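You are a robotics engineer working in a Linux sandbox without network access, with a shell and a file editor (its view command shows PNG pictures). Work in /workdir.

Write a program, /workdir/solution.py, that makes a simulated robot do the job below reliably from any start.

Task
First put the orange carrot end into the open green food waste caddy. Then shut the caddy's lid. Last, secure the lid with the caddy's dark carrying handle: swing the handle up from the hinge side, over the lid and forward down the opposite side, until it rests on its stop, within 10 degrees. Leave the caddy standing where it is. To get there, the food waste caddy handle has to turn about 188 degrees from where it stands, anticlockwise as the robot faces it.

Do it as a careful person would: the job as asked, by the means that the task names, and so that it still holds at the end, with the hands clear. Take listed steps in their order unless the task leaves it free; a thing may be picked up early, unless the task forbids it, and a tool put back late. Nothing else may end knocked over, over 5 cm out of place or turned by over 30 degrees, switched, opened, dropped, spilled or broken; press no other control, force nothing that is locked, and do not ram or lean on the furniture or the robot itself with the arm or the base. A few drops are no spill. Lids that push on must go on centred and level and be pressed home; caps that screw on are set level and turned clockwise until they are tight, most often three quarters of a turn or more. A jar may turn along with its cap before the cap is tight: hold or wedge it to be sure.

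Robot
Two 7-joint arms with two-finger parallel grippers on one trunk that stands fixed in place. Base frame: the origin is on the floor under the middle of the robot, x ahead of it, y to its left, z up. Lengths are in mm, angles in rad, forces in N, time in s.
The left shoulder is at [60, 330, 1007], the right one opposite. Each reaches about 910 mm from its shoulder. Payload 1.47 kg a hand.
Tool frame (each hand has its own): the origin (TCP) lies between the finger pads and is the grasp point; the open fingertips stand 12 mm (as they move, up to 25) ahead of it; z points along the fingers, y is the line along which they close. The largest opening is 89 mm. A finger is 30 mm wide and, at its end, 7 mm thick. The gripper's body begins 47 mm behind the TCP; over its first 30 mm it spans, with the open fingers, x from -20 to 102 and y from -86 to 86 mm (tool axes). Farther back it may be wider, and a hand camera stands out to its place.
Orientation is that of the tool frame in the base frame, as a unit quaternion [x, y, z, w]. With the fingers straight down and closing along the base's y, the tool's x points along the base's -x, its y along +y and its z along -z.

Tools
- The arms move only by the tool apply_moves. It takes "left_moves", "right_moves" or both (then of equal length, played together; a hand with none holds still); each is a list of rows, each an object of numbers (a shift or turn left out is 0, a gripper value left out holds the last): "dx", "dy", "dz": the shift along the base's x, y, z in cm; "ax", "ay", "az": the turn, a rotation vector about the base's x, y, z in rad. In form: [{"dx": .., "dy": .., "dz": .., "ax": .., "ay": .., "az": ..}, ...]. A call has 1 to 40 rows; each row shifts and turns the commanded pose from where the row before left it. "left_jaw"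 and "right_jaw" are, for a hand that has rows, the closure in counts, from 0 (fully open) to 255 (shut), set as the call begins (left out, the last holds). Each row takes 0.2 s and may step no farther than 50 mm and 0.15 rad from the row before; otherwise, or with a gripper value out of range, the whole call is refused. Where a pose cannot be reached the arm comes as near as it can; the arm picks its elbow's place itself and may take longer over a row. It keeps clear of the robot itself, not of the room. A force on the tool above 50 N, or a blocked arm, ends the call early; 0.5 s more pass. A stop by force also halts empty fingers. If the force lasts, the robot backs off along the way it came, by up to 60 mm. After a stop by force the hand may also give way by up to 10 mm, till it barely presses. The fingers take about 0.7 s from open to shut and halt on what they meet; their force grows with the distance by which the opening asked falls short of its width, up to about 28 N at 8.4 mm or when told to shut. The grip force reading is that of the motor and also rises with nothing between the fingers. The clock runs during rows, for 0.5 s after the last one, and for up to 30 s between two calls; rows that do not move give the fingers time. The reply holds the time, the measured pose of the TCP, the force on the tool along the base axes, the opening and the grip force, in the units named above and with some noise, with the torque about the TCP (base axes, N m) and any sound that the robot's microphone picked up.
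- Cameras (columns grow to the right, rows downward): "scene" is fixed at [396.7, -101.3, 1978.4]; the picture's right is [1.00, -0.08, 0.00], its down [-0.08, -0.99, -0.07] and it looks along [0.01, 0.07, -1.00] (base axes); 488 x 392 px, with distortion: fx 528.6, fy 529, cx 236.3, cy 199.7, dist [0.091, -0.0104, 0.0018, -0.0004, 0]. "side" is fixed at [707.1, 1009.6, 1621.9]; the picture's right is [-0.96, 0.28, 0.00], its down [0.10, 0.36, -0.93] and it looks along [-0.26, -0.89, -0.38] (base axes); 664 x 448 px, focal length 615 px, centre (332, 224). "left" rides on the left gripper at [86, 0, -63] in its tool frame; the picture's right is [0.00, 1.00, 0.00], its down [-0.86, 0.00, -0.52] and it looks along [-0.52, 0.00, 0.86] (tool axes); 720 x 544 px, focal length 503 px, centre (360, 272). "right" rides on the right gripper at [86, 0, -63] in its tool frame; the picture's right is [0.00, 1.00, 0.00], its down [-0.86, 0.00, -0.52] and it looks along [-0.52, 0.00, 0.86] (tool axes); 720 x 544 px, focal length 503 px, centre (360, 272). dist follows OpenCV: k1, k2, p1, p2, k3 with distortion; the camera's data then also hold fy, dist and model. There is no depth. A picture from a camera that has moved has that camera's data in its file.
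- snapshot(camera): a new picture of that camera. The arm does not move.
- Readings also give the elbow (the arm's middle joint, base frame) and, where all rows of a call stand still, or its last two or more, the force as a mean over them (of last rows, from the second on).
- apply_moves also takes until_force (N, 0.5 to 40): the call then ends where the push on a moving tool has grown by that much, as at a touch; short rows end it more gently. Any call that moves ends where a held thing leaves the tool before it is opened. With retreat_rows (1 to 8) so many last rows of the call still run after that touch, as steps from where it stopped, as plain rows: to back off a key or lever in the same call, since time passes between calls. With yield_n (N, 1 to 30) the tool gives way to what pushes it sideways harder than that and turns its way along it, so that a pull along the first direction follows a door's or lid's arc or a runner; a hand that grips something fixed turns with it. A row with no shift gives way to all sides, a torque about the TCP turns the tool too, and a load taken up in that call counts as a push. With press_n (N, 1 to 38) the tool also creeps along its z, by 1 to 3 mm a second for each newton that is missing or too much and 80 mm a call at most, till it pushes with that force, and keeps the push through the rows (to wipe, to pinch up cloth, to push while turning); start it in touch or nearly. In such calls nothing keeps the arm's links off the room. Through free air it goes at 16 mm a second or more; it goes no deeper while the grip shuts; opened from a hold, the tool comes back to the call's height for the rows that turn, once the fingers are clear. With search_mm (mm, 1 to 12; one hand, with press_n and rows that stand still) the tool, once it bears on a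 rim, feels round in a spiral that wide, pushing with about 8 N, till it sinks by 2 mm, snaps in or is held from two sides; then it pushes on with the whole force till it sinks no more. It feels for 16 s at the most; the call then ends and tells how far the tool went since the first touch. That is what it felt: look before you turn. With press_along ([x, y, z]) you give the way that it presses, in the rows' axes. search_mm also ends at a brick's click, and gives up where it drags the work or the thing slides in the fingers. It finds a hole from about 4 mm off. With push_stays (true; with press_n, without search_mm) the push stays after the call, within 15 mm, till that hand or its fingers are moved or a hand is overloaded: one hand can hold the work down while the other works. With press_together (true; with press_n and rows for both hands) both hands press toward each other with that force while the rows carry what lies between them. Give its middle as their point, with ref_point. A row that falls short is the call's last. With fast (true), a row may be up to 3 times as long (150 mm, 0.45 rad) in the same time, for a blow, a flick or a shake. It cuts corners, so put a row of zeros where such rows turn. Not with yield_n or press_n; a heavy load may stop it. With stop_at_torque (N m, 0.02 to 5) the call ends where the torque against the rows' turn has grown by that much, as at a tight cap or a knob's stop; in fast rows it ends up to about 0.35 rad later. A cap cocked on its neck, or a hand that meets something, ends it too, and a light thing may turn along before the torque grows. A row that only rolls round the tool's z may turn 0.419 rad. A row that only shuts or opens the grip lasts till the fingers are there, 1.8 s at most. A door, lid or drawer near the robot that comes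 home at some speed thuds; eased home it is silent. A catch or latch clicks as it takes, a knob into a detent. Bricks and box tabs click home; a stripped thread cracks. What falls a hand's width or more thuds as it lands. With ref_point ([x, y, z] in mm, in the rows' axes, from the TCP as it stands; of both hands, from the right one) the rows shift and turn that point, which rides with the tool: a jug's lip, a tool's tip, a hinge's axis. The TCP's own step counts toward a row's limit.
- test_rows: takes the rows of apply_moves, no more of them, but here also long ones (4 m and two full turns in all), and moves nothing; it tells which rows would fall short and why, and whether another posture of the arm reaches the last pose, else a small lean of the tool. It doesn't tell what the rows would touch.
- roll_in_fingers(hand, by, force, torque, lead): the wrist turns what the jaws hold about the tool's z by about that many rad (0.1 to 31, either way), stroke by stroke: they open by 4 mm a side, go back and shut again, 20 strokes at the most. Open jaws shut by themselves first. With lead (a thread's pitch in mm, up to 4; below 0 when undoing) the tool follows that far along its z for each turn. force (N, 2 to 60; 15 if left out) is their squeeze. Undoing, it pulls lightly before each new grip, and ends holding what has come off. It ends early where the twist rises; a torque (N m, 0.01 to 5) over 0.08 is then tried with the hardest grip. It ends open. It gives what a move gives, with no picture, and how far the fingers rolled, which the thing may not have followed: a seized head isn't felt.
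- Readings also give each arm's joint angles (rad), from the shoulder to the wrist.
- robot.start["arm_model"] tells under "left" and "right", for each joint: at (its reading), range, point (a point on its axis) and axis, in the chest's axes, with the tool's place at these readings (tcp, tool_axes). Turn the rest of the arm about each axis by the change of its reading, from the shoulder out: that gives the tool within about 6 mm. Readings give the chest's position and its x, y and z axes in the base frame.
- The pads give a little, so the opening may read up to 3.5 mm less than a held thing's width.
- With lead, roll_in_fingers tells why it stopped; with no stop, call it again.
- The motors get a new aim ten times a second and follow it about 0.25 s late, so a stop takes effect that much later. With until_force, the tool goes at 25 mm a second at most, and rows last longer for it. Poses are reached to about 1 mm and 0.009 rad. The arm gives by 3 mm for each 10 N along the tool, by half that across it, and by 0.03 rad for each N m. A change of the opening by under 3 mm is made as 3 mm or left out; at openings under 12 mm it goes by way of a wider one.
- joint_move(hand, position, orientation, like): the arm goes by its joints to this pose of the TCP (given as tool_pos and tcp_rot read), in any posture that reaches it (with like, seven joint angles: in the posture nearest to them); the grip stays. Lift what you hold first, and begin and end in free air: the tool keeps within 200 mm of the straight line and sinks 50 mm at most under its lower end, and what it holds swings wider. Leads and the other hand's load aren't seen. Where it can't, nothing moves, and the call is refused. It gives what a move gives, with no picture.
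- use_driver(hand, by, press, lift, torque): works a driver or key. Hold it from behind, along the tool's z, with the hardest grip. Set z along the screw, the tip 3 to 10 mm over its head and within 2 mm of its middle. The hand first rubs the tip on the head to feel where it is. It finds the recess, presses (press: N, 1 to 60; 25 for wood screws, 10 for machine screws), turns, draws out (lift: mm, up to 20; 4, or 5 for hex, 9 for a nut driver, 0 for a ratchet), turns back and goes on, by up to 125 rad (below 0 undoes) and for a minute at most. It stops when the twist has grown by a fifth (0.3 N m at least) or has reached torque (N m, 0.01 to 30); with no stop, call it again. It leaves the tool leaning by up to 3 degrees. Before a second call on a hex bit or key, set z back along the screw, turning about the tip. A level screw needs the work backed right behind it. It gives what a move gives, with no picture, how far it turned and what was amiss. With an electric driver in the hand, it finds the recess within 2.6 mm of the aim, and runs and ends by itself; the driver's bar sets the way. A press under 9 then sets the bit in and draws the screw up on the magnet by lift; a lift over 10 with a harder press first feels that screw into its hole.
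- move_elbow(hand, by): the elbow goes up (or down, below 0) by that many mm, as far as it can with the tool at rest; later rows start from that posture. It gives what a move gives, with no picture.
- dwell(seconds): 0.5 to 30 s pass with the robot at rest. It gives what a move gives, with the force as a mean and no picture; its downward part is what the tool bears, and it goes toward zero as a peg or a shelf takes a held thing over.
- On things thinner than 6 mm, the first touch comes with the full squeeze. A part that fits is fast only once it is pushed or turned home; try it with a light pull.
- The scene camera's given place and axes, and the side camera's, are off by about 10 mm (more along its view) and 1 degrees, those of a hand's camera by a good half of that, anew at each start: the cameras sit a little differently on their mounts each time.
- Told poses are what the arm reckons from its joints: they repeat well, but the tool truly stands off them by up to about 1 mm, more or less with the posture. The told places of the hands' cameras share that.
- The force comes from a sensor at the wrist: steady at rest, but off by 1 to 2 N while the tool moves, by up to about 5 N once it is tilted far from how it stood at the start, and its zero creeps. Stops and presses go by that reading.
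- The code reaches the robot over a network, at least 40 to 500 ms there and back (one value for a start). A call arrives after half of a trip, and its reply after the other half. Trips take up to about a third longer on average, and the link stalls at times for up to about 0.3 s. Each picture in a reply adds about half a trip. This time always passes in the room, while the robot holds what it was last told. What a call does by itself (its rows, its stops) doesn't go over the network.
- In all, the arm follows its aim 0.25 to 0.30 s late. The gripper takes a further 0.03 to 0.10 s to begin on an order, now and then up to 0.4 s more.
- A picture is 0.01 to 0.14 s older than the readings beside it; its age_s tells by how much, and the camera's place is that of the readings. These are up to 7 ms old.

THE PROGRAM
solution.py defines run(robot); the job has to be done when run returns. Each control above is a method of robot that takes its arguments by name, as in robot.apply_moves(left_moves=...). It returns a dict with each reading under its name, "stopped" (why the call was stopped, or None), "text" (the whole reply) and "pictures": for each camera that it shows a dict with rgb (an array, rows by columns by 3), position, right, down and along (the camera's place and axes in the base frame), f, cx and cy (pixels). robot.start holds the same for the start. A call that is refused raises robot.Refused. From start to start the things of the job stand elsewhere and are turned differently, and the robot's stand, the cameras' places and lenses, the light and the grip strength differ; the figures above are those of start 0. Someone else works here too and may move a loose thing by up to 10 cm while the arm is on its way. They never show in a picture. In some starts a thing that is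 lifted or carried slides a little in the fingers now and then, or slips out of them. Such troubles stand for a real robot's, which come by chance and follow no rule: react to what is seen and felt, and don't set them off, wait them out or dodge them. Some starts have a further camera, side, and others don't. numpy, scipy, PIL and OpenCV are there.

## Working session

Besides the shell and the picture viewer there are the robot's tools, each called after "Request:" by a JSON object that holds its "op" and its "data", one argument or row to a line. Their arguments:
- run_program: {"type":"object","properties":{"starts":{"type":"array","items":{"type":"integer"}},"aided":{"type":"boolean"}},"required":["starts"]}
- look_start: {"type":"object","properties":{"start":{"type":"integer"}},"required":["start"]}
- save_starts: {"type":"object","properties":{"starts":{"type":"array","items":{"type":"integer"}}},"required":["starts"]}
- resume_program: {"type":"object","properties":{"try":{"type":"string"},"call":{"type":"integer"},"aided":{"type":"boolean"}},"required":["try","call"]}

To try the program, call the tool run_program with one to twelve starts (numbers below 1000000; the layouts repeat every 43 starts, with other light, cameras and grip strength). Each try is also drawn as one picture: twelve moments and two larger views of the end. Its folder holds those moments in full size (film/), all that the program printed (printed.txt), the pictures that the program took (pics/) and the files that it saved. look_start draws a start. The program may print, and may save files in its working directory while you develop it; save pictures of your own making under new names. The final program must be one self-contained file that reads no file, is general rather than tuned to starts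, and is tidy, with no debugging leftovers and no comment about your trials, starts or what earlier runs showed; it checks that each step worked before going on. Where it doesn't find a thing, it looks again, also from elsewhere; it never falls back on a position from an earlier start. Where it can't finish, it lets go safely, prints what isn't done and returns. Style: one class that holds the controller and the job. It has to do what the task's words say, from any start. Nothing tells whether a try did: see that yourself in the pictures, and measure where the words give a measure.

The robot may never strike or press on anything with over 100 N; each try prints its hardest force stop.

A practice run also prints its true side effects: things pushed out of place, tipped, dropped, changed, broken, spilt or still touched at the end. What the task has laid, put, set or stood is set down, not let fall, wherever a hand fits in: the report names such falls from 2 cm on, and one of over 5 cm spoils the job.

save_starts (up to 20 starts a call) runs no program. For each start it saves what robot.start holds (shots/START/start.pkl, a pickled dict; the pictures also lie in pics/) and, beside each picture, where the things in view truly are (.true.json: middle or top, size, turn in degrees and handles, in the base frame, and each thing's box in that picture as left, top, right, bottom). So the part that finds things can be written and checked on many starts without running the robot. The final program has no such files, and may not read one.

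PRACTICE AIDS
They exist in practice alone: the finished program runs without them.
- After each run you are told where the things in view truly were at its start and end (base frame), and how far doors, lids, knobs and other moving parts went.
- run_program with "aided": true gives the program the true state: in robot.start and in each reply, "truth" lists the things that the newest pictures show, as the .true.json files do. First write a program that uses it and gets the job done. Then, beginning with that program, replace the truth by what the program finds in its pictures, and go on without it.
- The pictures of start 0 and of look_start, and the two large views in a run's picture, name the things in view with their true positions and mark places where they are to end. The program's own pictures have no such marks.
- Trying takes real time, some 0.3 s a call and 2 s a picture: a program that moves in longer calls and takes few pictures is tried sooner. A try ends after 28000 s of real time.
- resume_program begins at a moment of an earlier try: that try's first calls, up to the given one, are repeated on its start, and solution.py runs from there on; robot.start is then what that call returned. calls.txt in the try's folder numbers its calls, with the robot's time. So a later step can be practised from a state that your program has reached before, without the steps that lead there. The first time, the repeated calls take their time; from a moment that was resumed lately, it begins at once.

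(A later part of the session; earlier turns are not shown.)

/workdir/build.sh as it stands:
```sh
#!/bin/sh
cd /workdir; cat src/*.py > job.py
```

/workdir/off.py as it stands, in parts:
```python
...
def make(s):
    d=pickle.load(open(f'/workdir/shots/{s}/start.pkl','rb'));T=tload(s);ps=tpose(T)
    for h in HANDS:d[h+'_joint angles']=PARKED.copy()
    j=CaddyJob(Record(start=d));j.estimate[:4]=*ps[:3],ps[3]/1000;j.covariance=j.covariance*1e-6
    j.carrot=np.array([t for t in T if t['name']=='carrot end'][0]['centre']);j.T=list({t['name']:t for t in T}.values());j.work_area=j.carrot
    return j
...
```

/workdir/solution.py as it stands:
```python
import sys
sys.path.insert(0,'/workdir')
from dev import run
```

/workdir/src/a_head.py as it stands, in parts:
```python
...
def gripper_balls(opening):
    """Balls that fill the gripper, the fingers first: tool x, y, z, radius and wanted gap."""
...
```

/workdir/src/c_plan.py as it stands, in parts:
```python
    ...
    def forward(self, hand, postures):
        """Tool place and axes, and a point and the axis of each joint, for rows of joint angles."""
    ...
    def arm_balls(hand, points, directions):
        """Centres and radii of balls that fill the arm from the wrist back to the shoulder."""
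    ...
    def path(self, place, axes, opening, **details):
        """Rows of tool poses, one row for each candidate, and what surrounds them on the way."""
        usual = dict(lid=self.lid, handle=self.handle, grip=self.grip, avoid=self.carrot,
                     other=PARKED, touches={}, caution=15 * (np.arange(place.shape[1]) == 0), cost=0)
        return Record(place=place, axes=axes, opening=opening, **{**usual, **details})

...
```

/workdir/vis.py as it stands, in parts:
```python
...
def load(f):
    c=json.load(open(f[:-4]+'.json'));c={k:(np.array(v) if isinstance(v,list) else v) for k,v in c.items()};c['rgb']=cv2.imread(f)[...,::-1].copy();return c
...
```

Request:
{"op": "run_program", "data": {
  "starts": [34,77,64],
  "aided": true
}}

```text
start 34: the program ran to its end; ended at 266 s after 110 calls; force stops 0; side effects: none; picture: runs/032_start34/film.png
truly, at the start (base frame, mm): carrot end middle [431.0, 805.0, 912.0], turned -58.0 degrees; food waste caddy middle [443.0, 138.0, 994.0], turned -93.0 degrees; food waste caddy lid middle [573.0, 130.0, 1179.0], turned to 108.0 degrees (shut 0.0, open 108.0); food waste caddy handle middle [537.0, 132.0, 1053.0], turned to -94.0 degrees (shut -94.0, open 94.0)
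truly, at the end (base frame, mm): food waste caddy middle [444.0, 138.0, 994.0], turned -93.0 degrees; food waste caddy lid middle [443.0, 138.0, 1095.0], turned to -0.0 degrees (shut 0.0, open 108.0); food waste caddy handle middle [351.0, 143.0, 1053.0], turned to 94.0 degrees (shut -94.0, open 94.0)
truly, parts that move: food waste caddy lid turns from 0 (shut) to 108 (open) degrees: 108 at the start, -0 to 108 on the way, -0 at the end; food waste caddy handle turns from -94 (shut) to 94 (open) degrees: -94 at the start, -94 to 94 on the way, 94 at the end; spray bottle trigger turns from 0 (shut) to 20 (open) degrees: -0 at the start, -0 to -0 on the way, -0 at the end; limescale spray trigger turns from 0 (shut) to 20 (open) degrees: -0 at the start, -0 to -0 on the way, -0 at the end; top kitchen unit drawer slides from 0 (shut) to 460 (open) mm: 0 at the start, 0 to 0 on the way, 0 at the end; second kitchen unit drawer slides from 0 (shut) to 460 (open) mm: 0 at the start, 0 to 0 on the way, 0 at the end; pan cupboard door turns from 0 (shut) to 108 (open) degrees: 0 at the start, 0 to 0 on the way, 0 at the end

start 77: the program ran to its end; ended at 242 s after 96 calls; force stops 0; side effects: none; picture: runs/032_start77/film.png
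truly, at the start (base frame, mm): carrot end middle [431.0, 805.0, 912.0], turned -58.0 degrees; food waste caddy middle [443.0, 138.0, 994.0], turned -93.0 degrees; food waste caddy lid middle [573.0, 130.0, 1179.0], turned to 108.0 degrees (shut 0.0, open 108.0); food waste caddy handle middle [537.0, 132.0, 1053.0], turned to -94.0 degrees (shut -94.0, open 94.0)
truly, at the end (base frame, mm): food waste caddy middle [446.0, 140.0, 994.0], turned -91.0 degrees; food waste caddy lid middle [445.0, 140.0, 1095.0], turned to -0.0 degrees (shut 0.0, open 108.0); food waste caddy handle middle [353.0, 142.0, 1053.0], turned to 94.0 degrees (shut -94.0, open 94.0)
truly, parts that move: food waste caddy lid turns from 0 (shut) to 108 (open) degrees: 108 at the start, -0 to 108 on the way, -0 at the end; food waste caddy handle turns from -94 (shut) to 94 (open) degrees: -94 at the start, -94 to 94 on the way, 94 at the end; spray bottle trigger turns from 0 (shut) to 20 (open) degrees: -0 at the start, -0 to -0 on the way, -0 at the end; limescale spray trigger turns from 0 (shut) to 20 (open) degrees: -0 at the start, -0 to -0 on the way, -0 at the end; top kitchen unit drawer slides from 0 (shut) to 460 (open) mm: 0 at the start, 0 to 0 on the way, 0 at the end; second kitchen unit drawer slides from 0 (shut) to 460 (open) mm: 0 at the start, 0 to 0 on the way, 0 at the end; pan cupboard door turns from 0 (shut) to 108 (open) degrees: 0 at the start, 0 to 0 on the way, 0 at the end

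start 64: the program ran to its end; ended at 258 s after 102 calls; force stops 0; side effects: none; picture: runs/032_start64/film.png
truly, at the start (base frame, mm): carrot end middle [658.0, 214.0, 912.0], turned -11.0 degrees; food waste caddy middle [452.0, -59.0, 994.0], turned -167.0 degrees; food waste caddy lid middle [481.0, -186.0, 1179.0], turned to 108.0 degrees (shut 0.0, open 108.0); food waste caddy handle middle [472.0, -150.0, 1053.0], turned to -94.0 degrees (shut -94.0, open 94.0); spray bottle trigger middle [529.0, -283.0, 1125.0], turned to -0.0 degrees (shut 0.0, open 20.0); spray bottle middle [559.0, -304.0, 1035.0], turned -35.0 degrees; limescale spray trigger middle [643.0, -281.0, 1125.0], turned to -0.0 degrees (shut 0.0, open 20.0); limescale spray middle [672.0, -304.0, 1035.0], turned -39.0 degrees
truly, at the end (base frame, mm): food waste caddy middle [453.0, -59.0, 994.0], turned -167.0 degrees; food waste caddy lid middle [453.0, -58.0, 1095.0], turned to -0.0 degrees (shut 0.0, open 108.0); food waste caddy handle middle [432.0, 33.0, 1053.0], turned to 94.0 degrees (shut -94.0, open 94.0); spray bottle trigger middle [529.0, -283.0, 1125.0], turned to -0.0 degrees (shut 0.0, open 20.0); spray bottle middle [559.0, -304.0, 1035.0], turned -35.0 degrees; limescale spray trigger middle [643.0, -281.0, 1125.0], turned to -0.0 degrees (shut 0.0, open 20.0)
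truly, parts that move: food waste caddy lid turns from 0 (shut) to 108 (open) degrees: 108 at the start, -0 to 108 on the way, -0 at the end; food waste caddy handle turns from -94 (shut) to 94 (open) degrees: -94 at the start, -94 to 94 on the way, 94 at the end; spray bottle trigger turns from 0 (shut) to 20 (open) degrees: -0 at the start, -0 to -0 on the way, -0 at the end; limescale spray trigger turns from 0 (shut) to 20 (open) degrees: -0 at the start, -0 to -0 on the way, -0 at the end; top kitchen unit drawer slides from 0 (shut) to 460 (open) mm: 0 at the start, 0 to 0 on the way, 0 at the end; second kitchen unit drawer slides from 0 (shut) to 460 (open) mm: 0 at the start, 0 to 0 on the way, 0 at the end; pan cupboard door turns from 0 (shut) to 108 (open) degrees: 0 at the start, 0 to 0 on the way, 0 at the end
```

```bash
cd /workdir && python rep.py 032; cat > wg.py <<'E'
from off import *
for d in sorted(glob.glob('runs/032*')):
    st,log=pickle.load(open(d+'/log.pkl','rb'));s=int(d.split('start')[1])%43;j=make(s)
    n,w=(np.array([0,1.,0]),-578) if s==34 else (np.array([.7071,.7071,0]),-655*.7071)
    G=[]
    for i,l in enumerate(log):
        r=l[2]
        if 'right_joint angles' not in r:continue
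        p,R,P,A=j.forward('right',np.array(r['right_joint angles'])[None]);a,rr=j.arm_balls('right',P,A);g=gripper_balls(88)
        C=np.r_[a[0],p+g[:,:3]@R[0].T];G.append(round((C@n-w-np.r_[rr,g[:,3]]).min()))
    print(d,sorted(set(G))[:8],G[:12])
E
python wg.py
```

```text
== runs/032_start34 69
MODES []
   HOP 4 crowd [ 2.13  1.43  0.7  -0.03 -0.74 -1.4  -1.91 -1.82] dq 0.01
[  19.6] best_plan pick_path right cost 54.3 fault 73.84 v [-1.89 -1.    0.4 ] q [ 1.31  1.21 -0.11  0.6   0.11  0.34 -0.01] (3.7s)
    81 apply_moves 16 ['heard: click'] 1125.8 [-3.4, 2.3, 15.8]
[ 179.9] move left False miss [  0.56   0.15 -10.41] F [ 0.2  0.1 -0.2] w 0.0 stop None [] (0.0s)
[ 181.0] best_plan <lambda> left cost 2.8 fault 0.40 v [ 0.85 -0.43 -0.07  2.31  0.    1.76] q [ 1.26  0.62 -0.1   1.46 -1.28  1.85 -2.65] (30.0s)
   HOP 89 crowd [-2.32 -3.21 -3.17 -3.14 -3.1  -3.06 -3.03 -2.99] dq 0.32
[ 253.3] measure_handle -4.7990676654966435 (0.0s)
== runs/032_start64 64
MODES []
[  19.0] spot_carrot True [652.47 209.37 912.77] | T [658.0, 214.0, 912.0] (0.0s)
    77 apply_moves 10 ['heard: click'] 1126.8 [-0.7, 0.4, 6.1]
[ 250.3] measure_handle -5.420202289013805 (0.0s)
== runs/032_start77 64
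MODES []
   HOP 4 crowd [ 2.15  1.51  0.84  0.17 -0.49 -1.12 -1.7  -2.11] dq 0.01
[  18.9] best_plan pick_path right cost 54.6 fault 77.42 v [-1.93 -0.96  0.2 ] q [ 1.32  1.22 -0.08  0.63  0.02  0.33  0.06] (3.7s)
    71 apply_moves 10 ['heard: click'] 1125.9 [-1.4, 0.6, 6.4]
[ 161.9] best_plan <lambda> right cost 3.4 fault 0.24 v [ 0.44 -0.08 -0.07  2.32  0.17  1.96] q [ 0.16 -0.38  0.36  2.48  2.39  0.48  2.38] (31.2s)
   MOVED 89 apply_moves food waste caddy [445.0, 138.0, 994.0] -92.0 -> [446.0, 140.0, 994.0] -91.0
   BOTTLE move 67
[ 238.1] measure_handle -5.314567702433703 (0.0s)
runs/032_start34 [-14, 90, 91, 102, 104, 109, 111, 129] [-14, -14, -14, 102, 104, 109, 111, 90, 91, 91, 91, 91]
runs/032_start64 [76, 79, 81, 82, 83, 92, 93, 108] [224, 224, 224, 224, 156, 93, 76, 76, 76, 76, 76, 76]
runs/032_start77 [-15, 89, 90, 91, 93, 95, 103, 104] [-15, -15, -15, 95, 108, 104, 93, 90, 90, 91, 90, 90]
```

View /workdir/runs/032_start77/film.png

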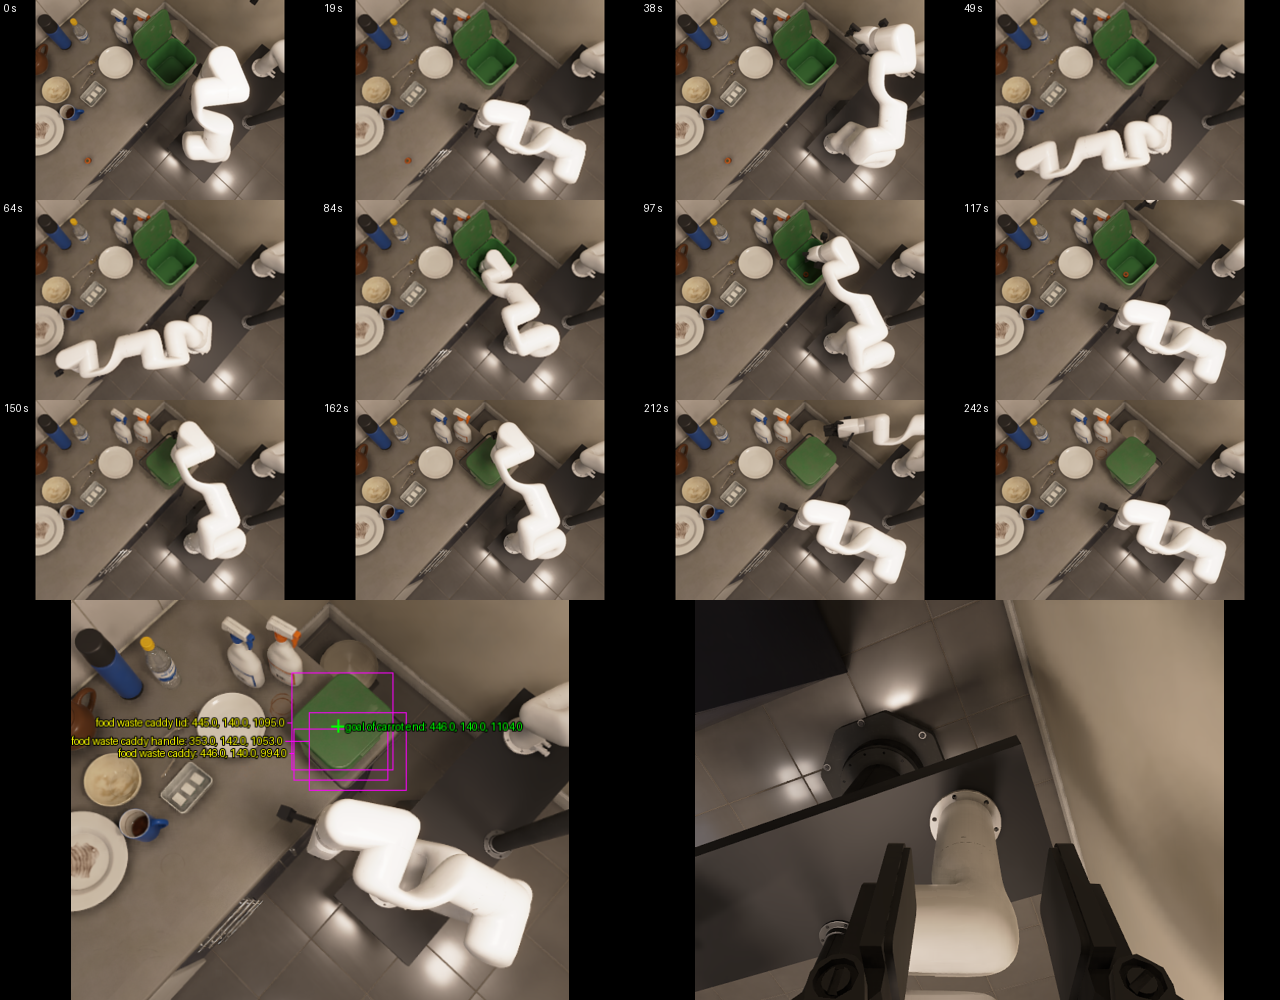

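```bash
cd /workdir && ./build.sh && cp job.py solution.py && awk 'length>120' solution.py; md5sum solution.py
```

```text
a845ddfb8a6c699def70f4940347639f  solution.py
```

Request:
{"op": "run_program", "data": {
  "starts": [35,36,37,38],
  "aided": false
}}

```text
start 35: the program ran to its end; ended at 233 s after 102 calls; force stops 0; side effects: none; picture: runs/033_start35/film.png
truly, at the start (base frame, mm): carrot end middle [795.0, 281.0, 912.0], turned -113.0 degrees; food waste caddy middle [547.0, -14.0, 994.0], turned -152.0 degrees; food waste caddy lid middle [609.0, -129.0, 1179.0], turned to 108.0 degrees (shut 0.0, open 108.0); food waste caddy handle middle [591.0, -97.0, 1053.0], turned to -94.0 degrees (shut -94.0, open 94.0); spray bottle trigger middle [493.0, -389.0, 1125.0], turned to -0.0 degrees (shut 0.0, open 20.0); limescale spray trigger middle [608.0, -387.0, 1125.0], turned to -0.0 degrees (shut 0.0, open 20.0); spray bottle middle [523.0, -410.0, 1035.0], turned -35.0 degrees; limescale spray middle [636.0, -410.0, 1035.0], turned -39.0 degrees
truly, at the end (base frame, mm): food waste caddy middle [552.0, -15.0, 994.0], turned -150.0 degrees; food waste caddy lid middle [551.0, -14.0, 1095.0], turned to -0.0 degrees (shut 0.0, open 108.0); food waste caddy handle middle [504.0, 66.0, 1053.0], turned to 94.0 degrees (shut -94.0, open 94.0); spray bottle trigger middle [493.0, -389.0, 1125.0], turned to -0.0 degrees (shut 0.0, open 20.0); spray bottle middle [523.0, -410.0, 1035.0], turned -35.0 degrees; limescale spray trigger middle [608.0, -387.0, 1125.0], turned to -0.0 degrees (shut 0.0, open 20.0)
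truly, parts that move: food waste caddy lid turns from 0 (shut) to 108 (open) degrees: 108 at the start, -0 to 108 on the way, -0 at the end; food waste caddy handle turns from -94 (shut) to 94 (open) degrees: -94 at the start, -94 to 94 on the way, 94 at the end; spray bottle trigger turns from 0 (shut) to 20 (open) degrees: -0 at the start, -0 to -0 on the way, -0 at the end; limescale spray trigger turns from 0 (shut) to 20 (open) degrees: -0 at the start, -0 to -0 on the way, -0 at the end; second kitchen unit drawer slides from 0 (shut) to 460 (open) mm: 0 at the start, 0 to 0 on the way, 0 at the end; top kitchen unit drawer slides from 0 (shut) to 460 (open) mm: 0 at the start, 0 to 0 on the way, 0 at the end
Done: find the caddy
Done: put the carrot end into the caddy
Done: shut the lid
Done: swing the handle onto its stop

start 36: the program ran to its end; ended at 231 s after 100 calls; force stops 0; side effects: none; picture: runs/033_start36/film.png
truly, at the start (base frame, mm): carrot end middle [884.0, 267.0, 912.0], turned 54.0 degrees; food waste caddy middle [605.0, 107.0, 994.0], turned -57.0 degrees; food waste caddy lid middle [714.0, 179.0, 1179.0], turned to 108.0 degrees (shut 0.0, open 108.0); food waste caddy handle middle [684.0, 159.0, 1053.0], turned to -94.0 degrees (shut -94.0, open 94.0); spray bottle trigger middle [493.0, -318.0, 1125.0], turned to -0.0 degrees (shut 0.0, open 20.0); limescale spray trigger middle [608.0, -316.0, 1125.0], turned to -0.0 degrees (shut 0.0, open 20.0); spray bottle middle [523.0, -339.0, 1035.0], turned -35.0 degrees; limescale spray middle [636.0, -339.0, 1035.0], turned -39.0 degrees
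truly, at the end (base frame, mm): food waste caddy middle [607.0, 108.0, 994.0], turned -58.0 degrees; food waste caddy lid middle [606.0, 107.0, 1095.0], turned to -0.0 degrees (shut 0.0, open 108.0); food waste caddy handle middle [528.0, 58.0, 1053.0], turned to 94.0 degrees (shut -94.0, open 94.0); spray bottle trigger middle [493.0, -318.0, 1125.0], turned to -0.0 degrees (shut 0.0, open 20.0); spray bottle middle [523.0, -339.0, 1035.0], turned -35.0 degrees; limescale spray trigger middle [608.0, -316.0, 1125.0], turned to -0.0 degrees (shut 0.0, open 20.0)
truly, parts that move: food waste caddy lid turns from 0 (shut) to 108 (open) degrees: 108 at the start, -0 to 108 on the way, -0 at the end; food waste caddy handle turns from -94 (shut) to 94 (open) degrees: -94 at the start, -94 to 94 on the way, 94 at the end; spray bottle trigger turns from 0 (shut) to 20 (open) degrees: -0 at the start, -0 to -0 on the way, -0 at the end; limescale spray trigger turns from 0 (shut) to 20 (open) degrees: -0 at the start, -0 to -0 on the way, -0 at the end; top kitchen unit drawer slides from 0 (shut) to 460 (open) mm: 0 at the start, 0 to 0 on the way, 0 at the end; second kitchen unit drawer slides from 0 (shut) to 460 (open) mm: 0 at the start, 0 to 0 on the way, 0 at the end
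Done: find the caddy
Done: put the carrot end into the caddy
Done: shut the lid
Done: swing the handle onto its stop

start 37: the program ran to its end; ended at 251 s after 114 calls; force stops 0; side effects: none; picture: runs/033_start37/film.png
truly, at the start (base frame, mm): carrot end middle [752.0, 260.0, 912.0], turned -168.0 degrees; food waste caddy middle [601.0, 45.0, 994.0], turned -31.0 degrees; food waste caddy lid middle [669.0, 157.0, 1179.0], turned to 108.0 degrees (shut 0.0, open 108.0); food waste caddy handle middle [650.0, 125.0, 1053.0], turned to -94.0 degrees (shut -94.0, open 94.0); spray bottle trigger middle [493.0, -389.0, 1125.0], turned to -0.0 degrees (shut 0.0, open 20.0); limescale spray trigger middle [608.0, -387.0, 1125.0], turned to -0.0 degrees (shut 0.0, open 20.0); spray bottle middle [523.0, -410.0, 1035.0], turned -35.0 degrees; limescale spray middle [636.0, -410.0, 1035.0], turned -39.0 degrees
truly, at the end (base frame, mm): food waste caddy middle [602.0, 47.0, 994.0], turned -32.0 degrees; food waste caddy lid middle [601.0, 46.0, 1095.0], turned to -0.0 degrees (shut 0.0, open 108.0); food waste caddy handle middle [552.0, -33.0, 1053.0], turned to 94.0 degrees (shut -94.0, open 94.0); spray bottle trigger middle [493.0, -389.0, 1125.0], turned to -0.0 degrees (shut 0.0, open 20.0); spray bottle middle [523.0, -410.0, 1035.0], turned -35.0 degrees; limescale spray trigger middle [608.0, -387.0, 1125.0], turned to -0.0 degrees (shut 0.0, open 20.0)
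truly, parts that move: food waste caddy lid turns from 0 (shut) to 108 (open) degrees: 108 at the start, -0 to 108 on the way, -0 at the end; food waste caddy handle turns from -94 (shut) to 94 (open) degrees: -94 at the start, -94 to 94 on the way, 94 at the end; spray bottle trigger turns from 0 (shut) to 20 (open) degrees: -0 at the start, -0 to -0 on the way, -0 at the end; limescale spray trigger turns from 0 (shut) to 20 (open) degrees: -0 at the start, -0 to -0 on the way, -0 at the end; top kitchen unit drawer slides from 0 (shut) to 460 (open) mm: 0 at the start, 0 to 0 on the way, 0 at the end; second kitchen unit drawer slides from 0 (shut) to 460 (open) mm: 0 at the start, 0 to 0 on the way, 0 at the end
Done: find the caddy
Done: put the carrot end into the caddy
Done: shut the lid
Done: swing the handle onto its stop

start 38: the program ran to its end; ended at 256 s after 103 calls; force stops 0; side effects: none; picture: runs/033_start38/film.png
truly, at the start (base frame, mm): carrot end middle [522.0, 256.0, 912.0], turned -119.0 degrees; food waste caddy middle [546.0, -132.0, 994.0], turned 117.0 degrees; food waste caddy lid middle [430.0, -191.0, 1179.0], turned to 108.0 degrees (shut 0.0, open 108.0); food waste caddy handle middle [462.0, -174.0, 1053.0], turned to -94.0 degrees (shut -94.0, open 94.0)
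truly, at the end (base frame, mm): food waste caddy middle [545.0, -132.0, 994.0], turned 118.0 degrees; food waste caddy lid middle [546.0, -132.0, 1095.0], turned to -0.0 degrees (shut 0.0, open 108.0); food waste caddy handle middle [628.0, -89.0, 1053.0], turned to 94.0 degrees (shut -94.0, open 94.0)
truly, parts that move: food waste caddy lid turns from 0 (shut) to 108 (open) degrees: 108 at the start, -0 to 108 on the way, -0 at the end; food waste caddy handle turns from -94 (shut) to 94 (open) degrees: -94 at the start, -94 to 94 on the way, 94 at the end; top kitchen unit drawer slides from 0 (shut) to 460 (open) mm: 0 at the start, 0 to 0 on the way, 0 at the end; second kitchen unit drawer slides from 0 (shut) to 460 (open) mm: 0 at the start, 0 to 0 on the way, 0 at the end; limescale spray trigger turns from 0 (shut) to 20 (open) degrees: -0 at the start, -0 to -0 on the way, -0 at the end; spray bottle trigger turns from 0 (shut) to 20 (open) degrees: -0 at the start, -0 to -0 on the way, -0 at the end
Done: find the caddy
Done: put the carrot end into the caddy
Done: shut the lid
Done: swing the handle onto its stop
```

Request:
{"op": "run_program", "data": {
  "starts": [39,40,41,42],
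  "aided": false
}}

```text
start 39: the program ran to its end; ended at 278 s after 121 calls; force stops 0; side effects: none; picture: runs/034_start39/film.png
truly, at the start (base frame, mm): carrot end middle [634.0, 183.0, 912.0], turned -93.0 degrees; food waste caddy middle [495.0, -88.0, 994.0], turned 7.0 degrees; food waste caddy lid middle [478.0, 42.0, 1179.0], turned to 108.0 degrees (shut 0.0, open 108.0); food waste caddy handle middle [483.0, 5.0, 1053.0], turned to -94.0 degrees (shut -94.0, open 94.0); spray bottle trigger middle [458.0, -424.0, 1125.0], turned to -0.0 degrees (shut 0.0, open 20.0); limescale spray trigger middle [573.0, -422.0, 1125.0], turned to -0.0 degrees (shut 0.0, open 20.0); spray bottle middle [488.0, -445.0, 1035.0], turned -35.0 degrees; limescale spray middle [601.0, -445.0, 1035.0], turned -39.0 degrees
truly, at the end (base frame, mm): food waste caddy middle [494.0, -86.0, 994.0], turned 6.0 degrees; food waste caddy lid middle [494.0, -87.0, 1095.0], turned to -0.0 degrees (shut 0.0, open 108.0); food waste caddy handle middle [504.0, -179.0, 1053.0], turned to 94.0 degrees (shut -94.0, open 94.0); spray bottle trigger middle [458.0, -424.0, 1125.0], turned to -0.0 degrees (shut 0.0, open 20.0); limescale spray trigger middle [573.0, -422.0, 1125.0], turned to -0.0 degrees (shut 0.0, open 20.0); spray bottle middle [488.0, -445.0, 1035.0], turned -35.0 degrees; limescale spray middle [601.0, -445.0, 1035.0], turned -39.0 degrees
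truly, parts that move: food waste caddy lid turns from 0 (shut) to 108 (open) degrees: 108 at the start, -0 to 108 on the way, -0 at the end; food waste caddy handle turns from -94 (shut) to 94 (open) degrees: -94 at the start, -94 to 94 on the way, 94 at the end; spray bottle trigger turns from 0 (shut) to 20 (open) degrees: -0 at the start, -0 to -0 on the way, -0 at the end; limescale spray trigger turns from 0 (shut) to 20 (open) degrees: -0 at the start, -0 to -0 on the way, -0 at the end
Done: find the caddy
Done: put the carrot end into the caddy
Done: shut the lid
Done: swing the handle onto its stop

start 40: the program ran to its end; ended at 257 s after 107 calls; force stops 0; side effects: none; picture: runs/034_start40/film.png
truly, at the start (base frame, mm): carrot end middle [655.0, 118.0, 912.0], turned -5.0 degrees; food waste caddy middle [507.0, 35.0, 994.0], turned -122.0 degrees; food waste caddy lid middle [618.0, -34.0, 1179.0], turned to 108.0 degrees (shut 0.0, open 108.0); food waste caddy handle middle [587.0, -15.0, 1053.0], turned to -94.0 degrees (shut -94.0, open 94.0); spray bottle trigger middle [458.0, -354.0, 1125.0], turned to -0.0 degrees (shut 0.0, open 20.0); limescale spray trigger middle [573.0, -352.0, 1125.0], turned to -0.0 degrees (shut 0.0, open 20.0); spray bottle middle [488.0, -375.0, 1035.0], turned -35.0 degrees; limescale spray middle [601.0, -375.0, 1035.0], turned -39.0 degrees
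truly, at the end (base frame, mm): food waste caddy middle [509.0, 33.0, 994.0], turned -121.0 degrees; food waste caddy lid middle [508.0, 34.0, 1095.0], turned to -0.0 degrees (shut 0.0, open 108.0); food waste caddy handle middle [428.0, 81.0, 1053.0], turned to 94.0 degrees (shut -94.0, open 94.0); spray bottle trigger middle [458.0, -354.0, 1125.0], turned to -0.0 degrees (shut 0.0, open 20.0); limescale spray trigger middle [573.0, -352.0, 1125.0], turned to -0.0 degrees (shut 0.0, open 20.0); spray bottle middle [488.0, -375.0, 1035.0], turned -35.0 degrees; limescale spray middle [601.0, -375.0, 1035.0], turned -39.0 degrees
truly, parts that move: food waste caddy lid turns from 0 (shut) to 108 (open) degrees: 108 at the start, -0 to 108 on the way, -0 at the end; food waste caddy handle turns from -94 (shut) to 94 (open) degrees: -94 at the start, -94 to 94 on the way, 94 at the end; spray bottle trigger turns from 0 (shut) to 20 (open) degrees: -0 at the start, -0 to -0 on the way, -0 at the end; limescale spray trigger turns from 0 (shut) to 20 (open) degrees: -0 at the start, -0 to -0 on the way, -0 at the end; top kitchen unit drawer slides from 0 (shut) to 460 (open) mm: 0 at the start, 0 to 0 on the way, 0 at the end
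Done: find the caddy
Done: put the carrot end into the caddy
Done: shut the lid
Done: swing the handle onto its stop

start 41: the program ran to its end; ended at 247 s after 102 calls; force stops 0; side effects: none; picture: runs/034_start41/film.png
truly, at the start (base frame, mm): carrot end middle [508.0, 336.0, 912.0], turned 66.0 degrees; food waste caddy middle [517.0, -179.0, 994.0], turned -91.0 degrees; food waste caddy lid middle [647.0, -181.0, 1179.0], turned to 108.0 degrees (shut 0.0, open 108.0); food waste caddy handle middle [611.0, -180.0, 1053.0], turned to -94.0 degrees (shut -94.0, open 94.0)
truly, at the end (base frame, mm): food waste caddy middle [519.0, -180.0, 994.0], turned -92.0 degrees; food waste caddy lid middle [518.0, -180.0, 1095.0], turned to -0.0 degrees (shut 0.0, open 108.0); food waste caddy handle middle [425.0, -177.0, 1053.0], turned to 94.0 degrees (shut -94.0, open 94.0)
truly, parts that move: food waste caddy lid turns from 0 (shut) to 108 (open) degrees: 108 at the start, -0 to 108 on the way, -0 at the end; food waste caddy handle turns from -94 (shut) to 94 (open) degrees: -94 at the start, -94 to 94 on the way, 94 at the end; spray bottle trigger turns from 0 (shut) to 20 (open) degrees: -0 at the start, -0 to -0 on the way, -0 at the end; limescale spray trigger turns from 0 (shut) to 20 (open) degrees: -0 at the start, -0 to -0 on the way, -0 at the end; top kitchen unit drawer slides from 0 (shut) to 460 (open) mm: 0 at the start, 0 to 0 on the way, 0 at the end; second kitchen unit drawer slides from 0 (shut) to 460 (open) mm: 0 at the start, 0 to 0 on the way, 0 at the end; pan cupboard door turns from 0 (shut) to 108 (open) degrees: 0 at the start, 0 to 0 on the way, 0 at the end
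Done: find the caddy
Done: put the carrot end into the caddy
Done: shut the lid
Done: swing the handle onto its stop

start 42: the program ran to its end; ended at 230 s after 102 calls; force stops 0; side effects: none; picture: runs/034_start42/film.png
truly, at the start (base frame, mm): carrot end middle [754.0, 140.0, 912.0], turned -92.0 degrees; food waste caddy middle [491.0, -25.0, 994.0], turned -155.0 degrees; food waste caddy lid middle [545.0, -144.0, 1179.0], turned to 108.0 degrees (shut 0.0, open 108.0); food waste caddy handle middle [530.0, -111.0, 1053.0], turned to -94.0 degrees (shut -94.0, open 94.0); spray bottle trigger middle [458.0, -354.0, 1125.0], turned to -0.0 degrees (shut 0.0, open 20.0); limescale spray trigger middle [573.0, -352.0, 1125.0], turned to -0.0 degrees (shut 0.0, open 20.0); spray bottle middle [488.0, -375.0, 1035.0], turned -35.0 degrees; limescale spray middle [601.0, -375.0, 1035.0], turned -39.0 degrees
truly, at the end (base frame, mm): food waste caddy middle [492.0, -27.0, 994.0], turned -155.0 degrees; food waste caddy lid middle [491.0, -26.0, 1095.0], turned to -0.0 degrees (shut 0.0, open 108.0); food waste caddy handle middle [452.0, 58.0, 1053.0], turned to 94.0 degrees (shut -94.0, open 94.0); spray bottle trigger middle [458.0, -354.0, 1125.0], turned to -0.0 degrees (shut 0.0, open 20.0); limescale spray trigger middle [573.0, -352.0, 1125.0], turned to -0.0 degrees (shut 0.0, open 20.0); spray bottle middle [488.0, -375.0, 1035.0], turned -35.0 degrees; limescale spray middle [601.0, -375.0, 1035.0], turned -39.0 degrees
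truly, parts that move: food waste caddy lid turns from 0 (shut) to 108 (open) degrees: 108 at the start, -0 to 108 on the way, -0 at the end; food waste caddy handle turns from -94 (shut) to 94 (open) degrees: -94 at the start, -94 to 94 on the way, 94 at the end; spray bottle trigger turns from 0 (shut) to 20 (open) degrees: -0 at the start, -0 to -0 on the way, -0 at the end; limescale spray trigger turns from 0 (shut) to 20 (open) degrees: -0 at the start, -0 to -0 on the way, -0 at the end; top kitchen unit drawer slides from 0 (shut) to 460 (open) mm: 0 at the start, 0 to 0 on the way, 0 at the end; second kitchen unit drawer slides from 0 (shut) to 460 (open) mm: 0 at the start, 0 to 0 on the way, 0 at the end
Done: find the caddy
Done: put the carrot end into the caddy
Done: shut the lid
Done: swing the handle onto its stop
```

```bash
cd /workdir; awk '{print $4}' runs/033_start35/calls.txt | uniq -c | tr '\n' ';' | tr -s ' '; echo; ls runs/033_start35/pics/*.png | xargs -n1 basename | tr '\n' ' '
cat > inbin.py <<'E'
import sys,glob,os
from PIL import Image,ImageDraw
D=[d for a in sys.argv[2:] for d in sorted(glob.glob(f'runs/{a}*'))]
W=Image.new('RGB',(4*480,((len(D)+1)//2)*375))
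for i,d in enumerate(D):
    P=sorted(glob.glob(d+'/pics/*.png'));looks=[]
    for p in P:
        if os.path.basename(p).startswith('000'):continue
        if 'scene' in p:looks.append([])
        looks[-1].append(p)
    L=looks[-5]
    for k,p in enumerate((L[0],L[-1])):
        im=Image.open(p).convert('RGB').resize((480,375));ImageDraw.Draw(im).text((4,4),f'{d[5:]} {os.path.basename(p)} looks {len(looks)}',fill='yellow')
        W.paste(im,((i%2*2+k)*480,i//2*375))
W.save(sys.argv[1])
E
python inbin.py view/inbin.png 033 034
```

```text
 9 joint_move; 1 dwell; 3 snapshot; 2 joint_move; 1 dwell; 3 snapshot; 3 joint_move; 1 dwell; 3 snapshot; 1 apply_moves; 1 joint_move; 1 dwell; 3 snapshot; 3 apply_moves; 2 joint_move; 1 dwell; 3 snapshot; 3 apply_moves; 1 dwell; 3 snapshot; 2 joint_move; 1 apply_moves; 1 joint_move; 1 dwell; 3 snapshot; 2 apply_moves; 1 dwell; 3 snapshot; 2 joint_move; 1 apply_moves; 3 joint_move; 1 dwell; 3 snapshot; 4 apply_moves; 1 dwell; 3 snapshot; 3 joint_move; 1 apply_moves; 3 joint_move; 1 apply_moves; 1 joint_move; 1 dwell; 3 snapshot; 2 apply_moves; 1 dwell; 3 snapshot; 3 joint_move;
000_left.png 000_right.png 000_scene.png 000_side.png 015_scene.png 016_side.png 017_left.png 021_scene.png 022_side.png 023_left.png 029_scene.png 030_side.png 031_left.png 036_scene.png 037_side.png 038_left.png 048_scene.png 049_side.png 050_left.png 057_scene.png 058_side.png 059_left.png 067_scene.png 068_side.png 069_right.png 074_scene.png 075_side.png 076_right.png 085_scene.png 086_side.png 087_left.png 094_scene.png 095_side.png 096_left.png 109_scene.png 110_side.png 111_right.png 117_scene.png 118_side.png 119_right.png 
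```

View /workdir/view/inbin.png

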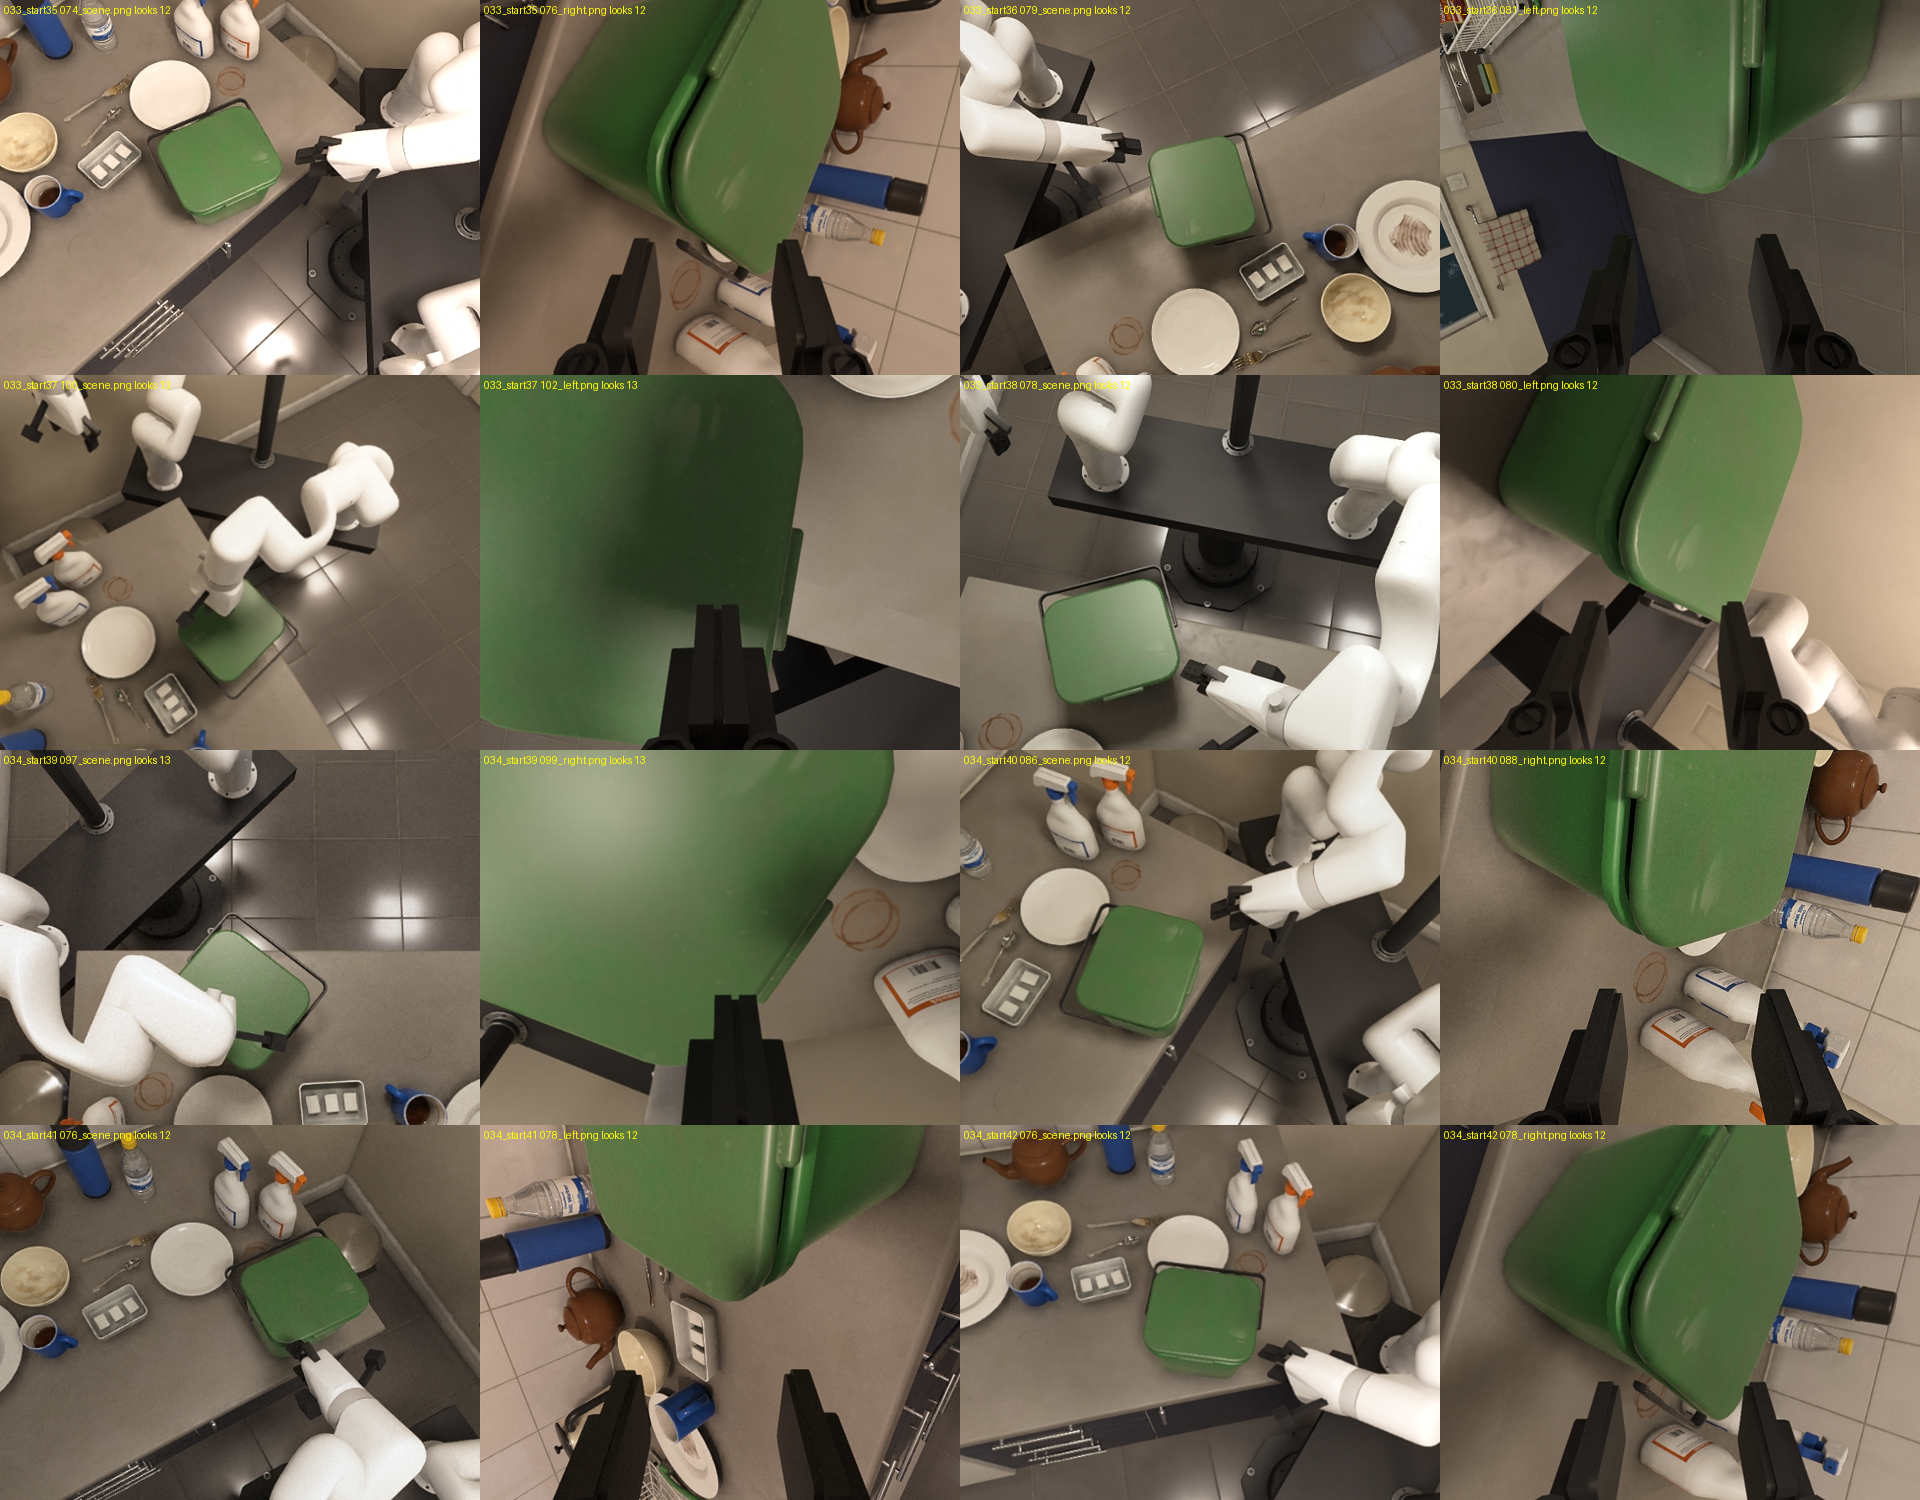

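```bash
cd /workdir && cat > inbin.py <<'E'
import sys,glob,os
from PIL import Image,ImageDraw
D=[d for a in sys.argv[2:] for d in sorted(glob.glob(f'runs/{a}*'))]
W=Image.new('RGB',(4*400,((len(D)+3)//4)*302))
for i,d in enumerate(D):
    looks=[]
    for p in sorted(glob.glob(d+'/pics/*.png')):
        if os.path.basename(p).startswith('000'):continue
        if 'scene' in p:looks.append([])
        looks[-1].append(p)
    p=looks[5][-1]
    im=Image.open(p).convert('RGB').resize((400,302));ImageDraw.Draw(im).text((4,4),f'{d[5:]} {os.path.basename(p)} looks {len(looks)}',fill='yellow')
    W.paste(im,(i%4*400,i//4*302))
W.save(sys.argv[1])
E
python inbin.py view/inbin.png 030_start3[0-3] 033 034; for s in 033_start37 034_start39 030_start33; do awk '{print $4}' runs/$s/calls.txt | uniq -c | tr '\n' ';' | tr -s ' ' | sed 's/1 dwell; 3 snapshot/LOOK/g;s/joint_move/j/g;s/apply_moves/A/g'; echo; done
```

```text
 11 j; LOOK; 2 j; LOOK; 2 j; 1 A; 1 j; 1 A; 2 j; LOOK; 1 A; 1 j; 1 A; 2 j; LOOK; 3 A; 4 j; LOOK; 3 A; LOOK; 1 A; 1 j; 1 A; 2 j; LOOK; 2 A; LOOK; 1 A; 1 j; 1 A; 1 j; 1 A; 2 j; LOOK; 3 A; LOOK; 1 A; 3 j; LOOK; 2 A; LOOK; 1 j; LOOK; 3 j;
 7 j; LOOK; 2 j; LOOK; 1 j; 1 A; 2 j; LOOK; 1 A; 2 j; LOOK; 3 A; 1 j; 1 A; 2 j; 1 A; 3 j; LOOK; 3 A; LOOK; 4 j; 1 A; 2 j; LOOK; 2 A; LOOK; 1 A; 1 j; 1 A; 1 j; 1 A; 2 j; LOOK; 3 A; LOOK; 2 j; 1 A; 2 j; 1 A; 2 j; LOOK; 2 A; LOOK; 1 A; 4 j; LOOK; 1 j; 1 A; 3 j;
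 9 j; LOOK; 1 j; LOOK; 3 j; LOOK; 1 j; 1 A; 1 j; 1 A; 2 j; 1 A; 3 j; LOOK; 1 A; 2 j; 1 A; 4 j; LOOK; 3 A; 3 j; LOOK; 3 A; LOOK; 1 A; 1 j; 1 A; 2 j; LOOK; 2 A; LOOK; 1 j; 1 A; 3 j; 1 A; 1 j; LOOK; 4 A; LOOK; 1 j; 1 A; 2 j; LOOK; 2 A; LOOK; 1 A; 5 j;
```

View /workdir/view/inbin.png

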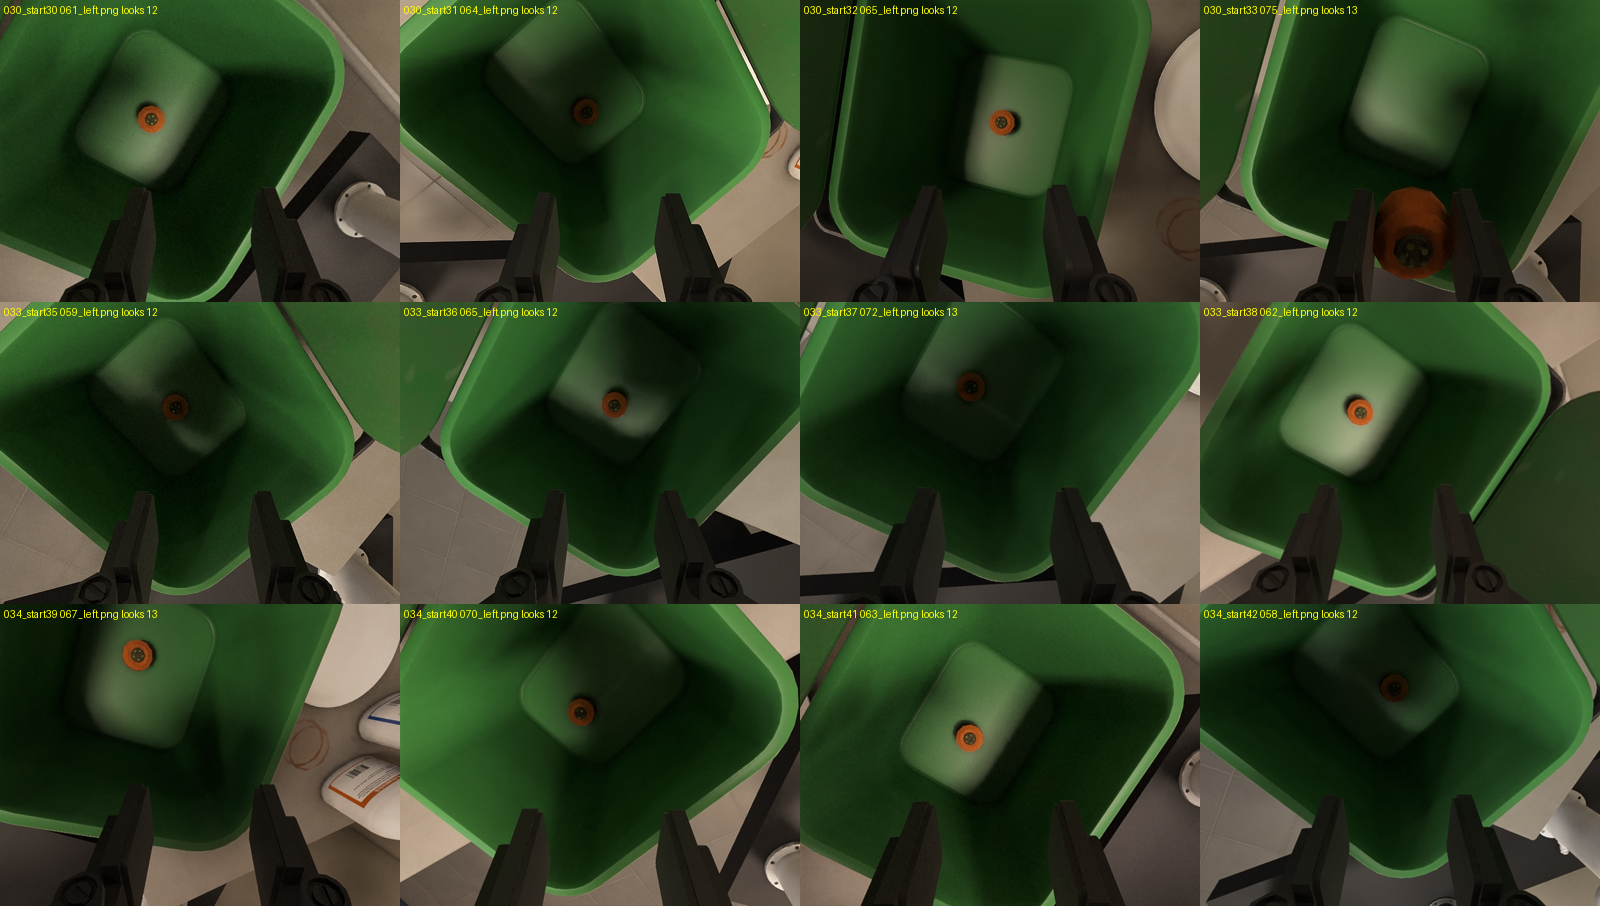

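```bash
cd /workdir; ls runs/030_start33/pics/*left.png | xargs -n1 basename | tr '\n' ' '; python -c "
from PIL import Image
import glob
p=[p for p in sorted(glob.glob('/workdir/runs/030_start33/pics/*left.png')) if int(p.split('/')[-1][:3])>75][0];print(p)
Image.open(p).resize((360,272)).save('/workdir/view/s33.png')"; for n in 51650 142005 33431 391327 645004 860507; do echo -n "$((n%43)) "; done
```

```text
000_left.png 017_left.png 022_left.png 030_left.png 047_left.png 062_left.png 075_left.png 084_left.png 095_left.png 102_left.png 132_left.png 139_left.png /workdir/runs/030_start33/pics/084_left.png
7 19 20 27 4 34 
```

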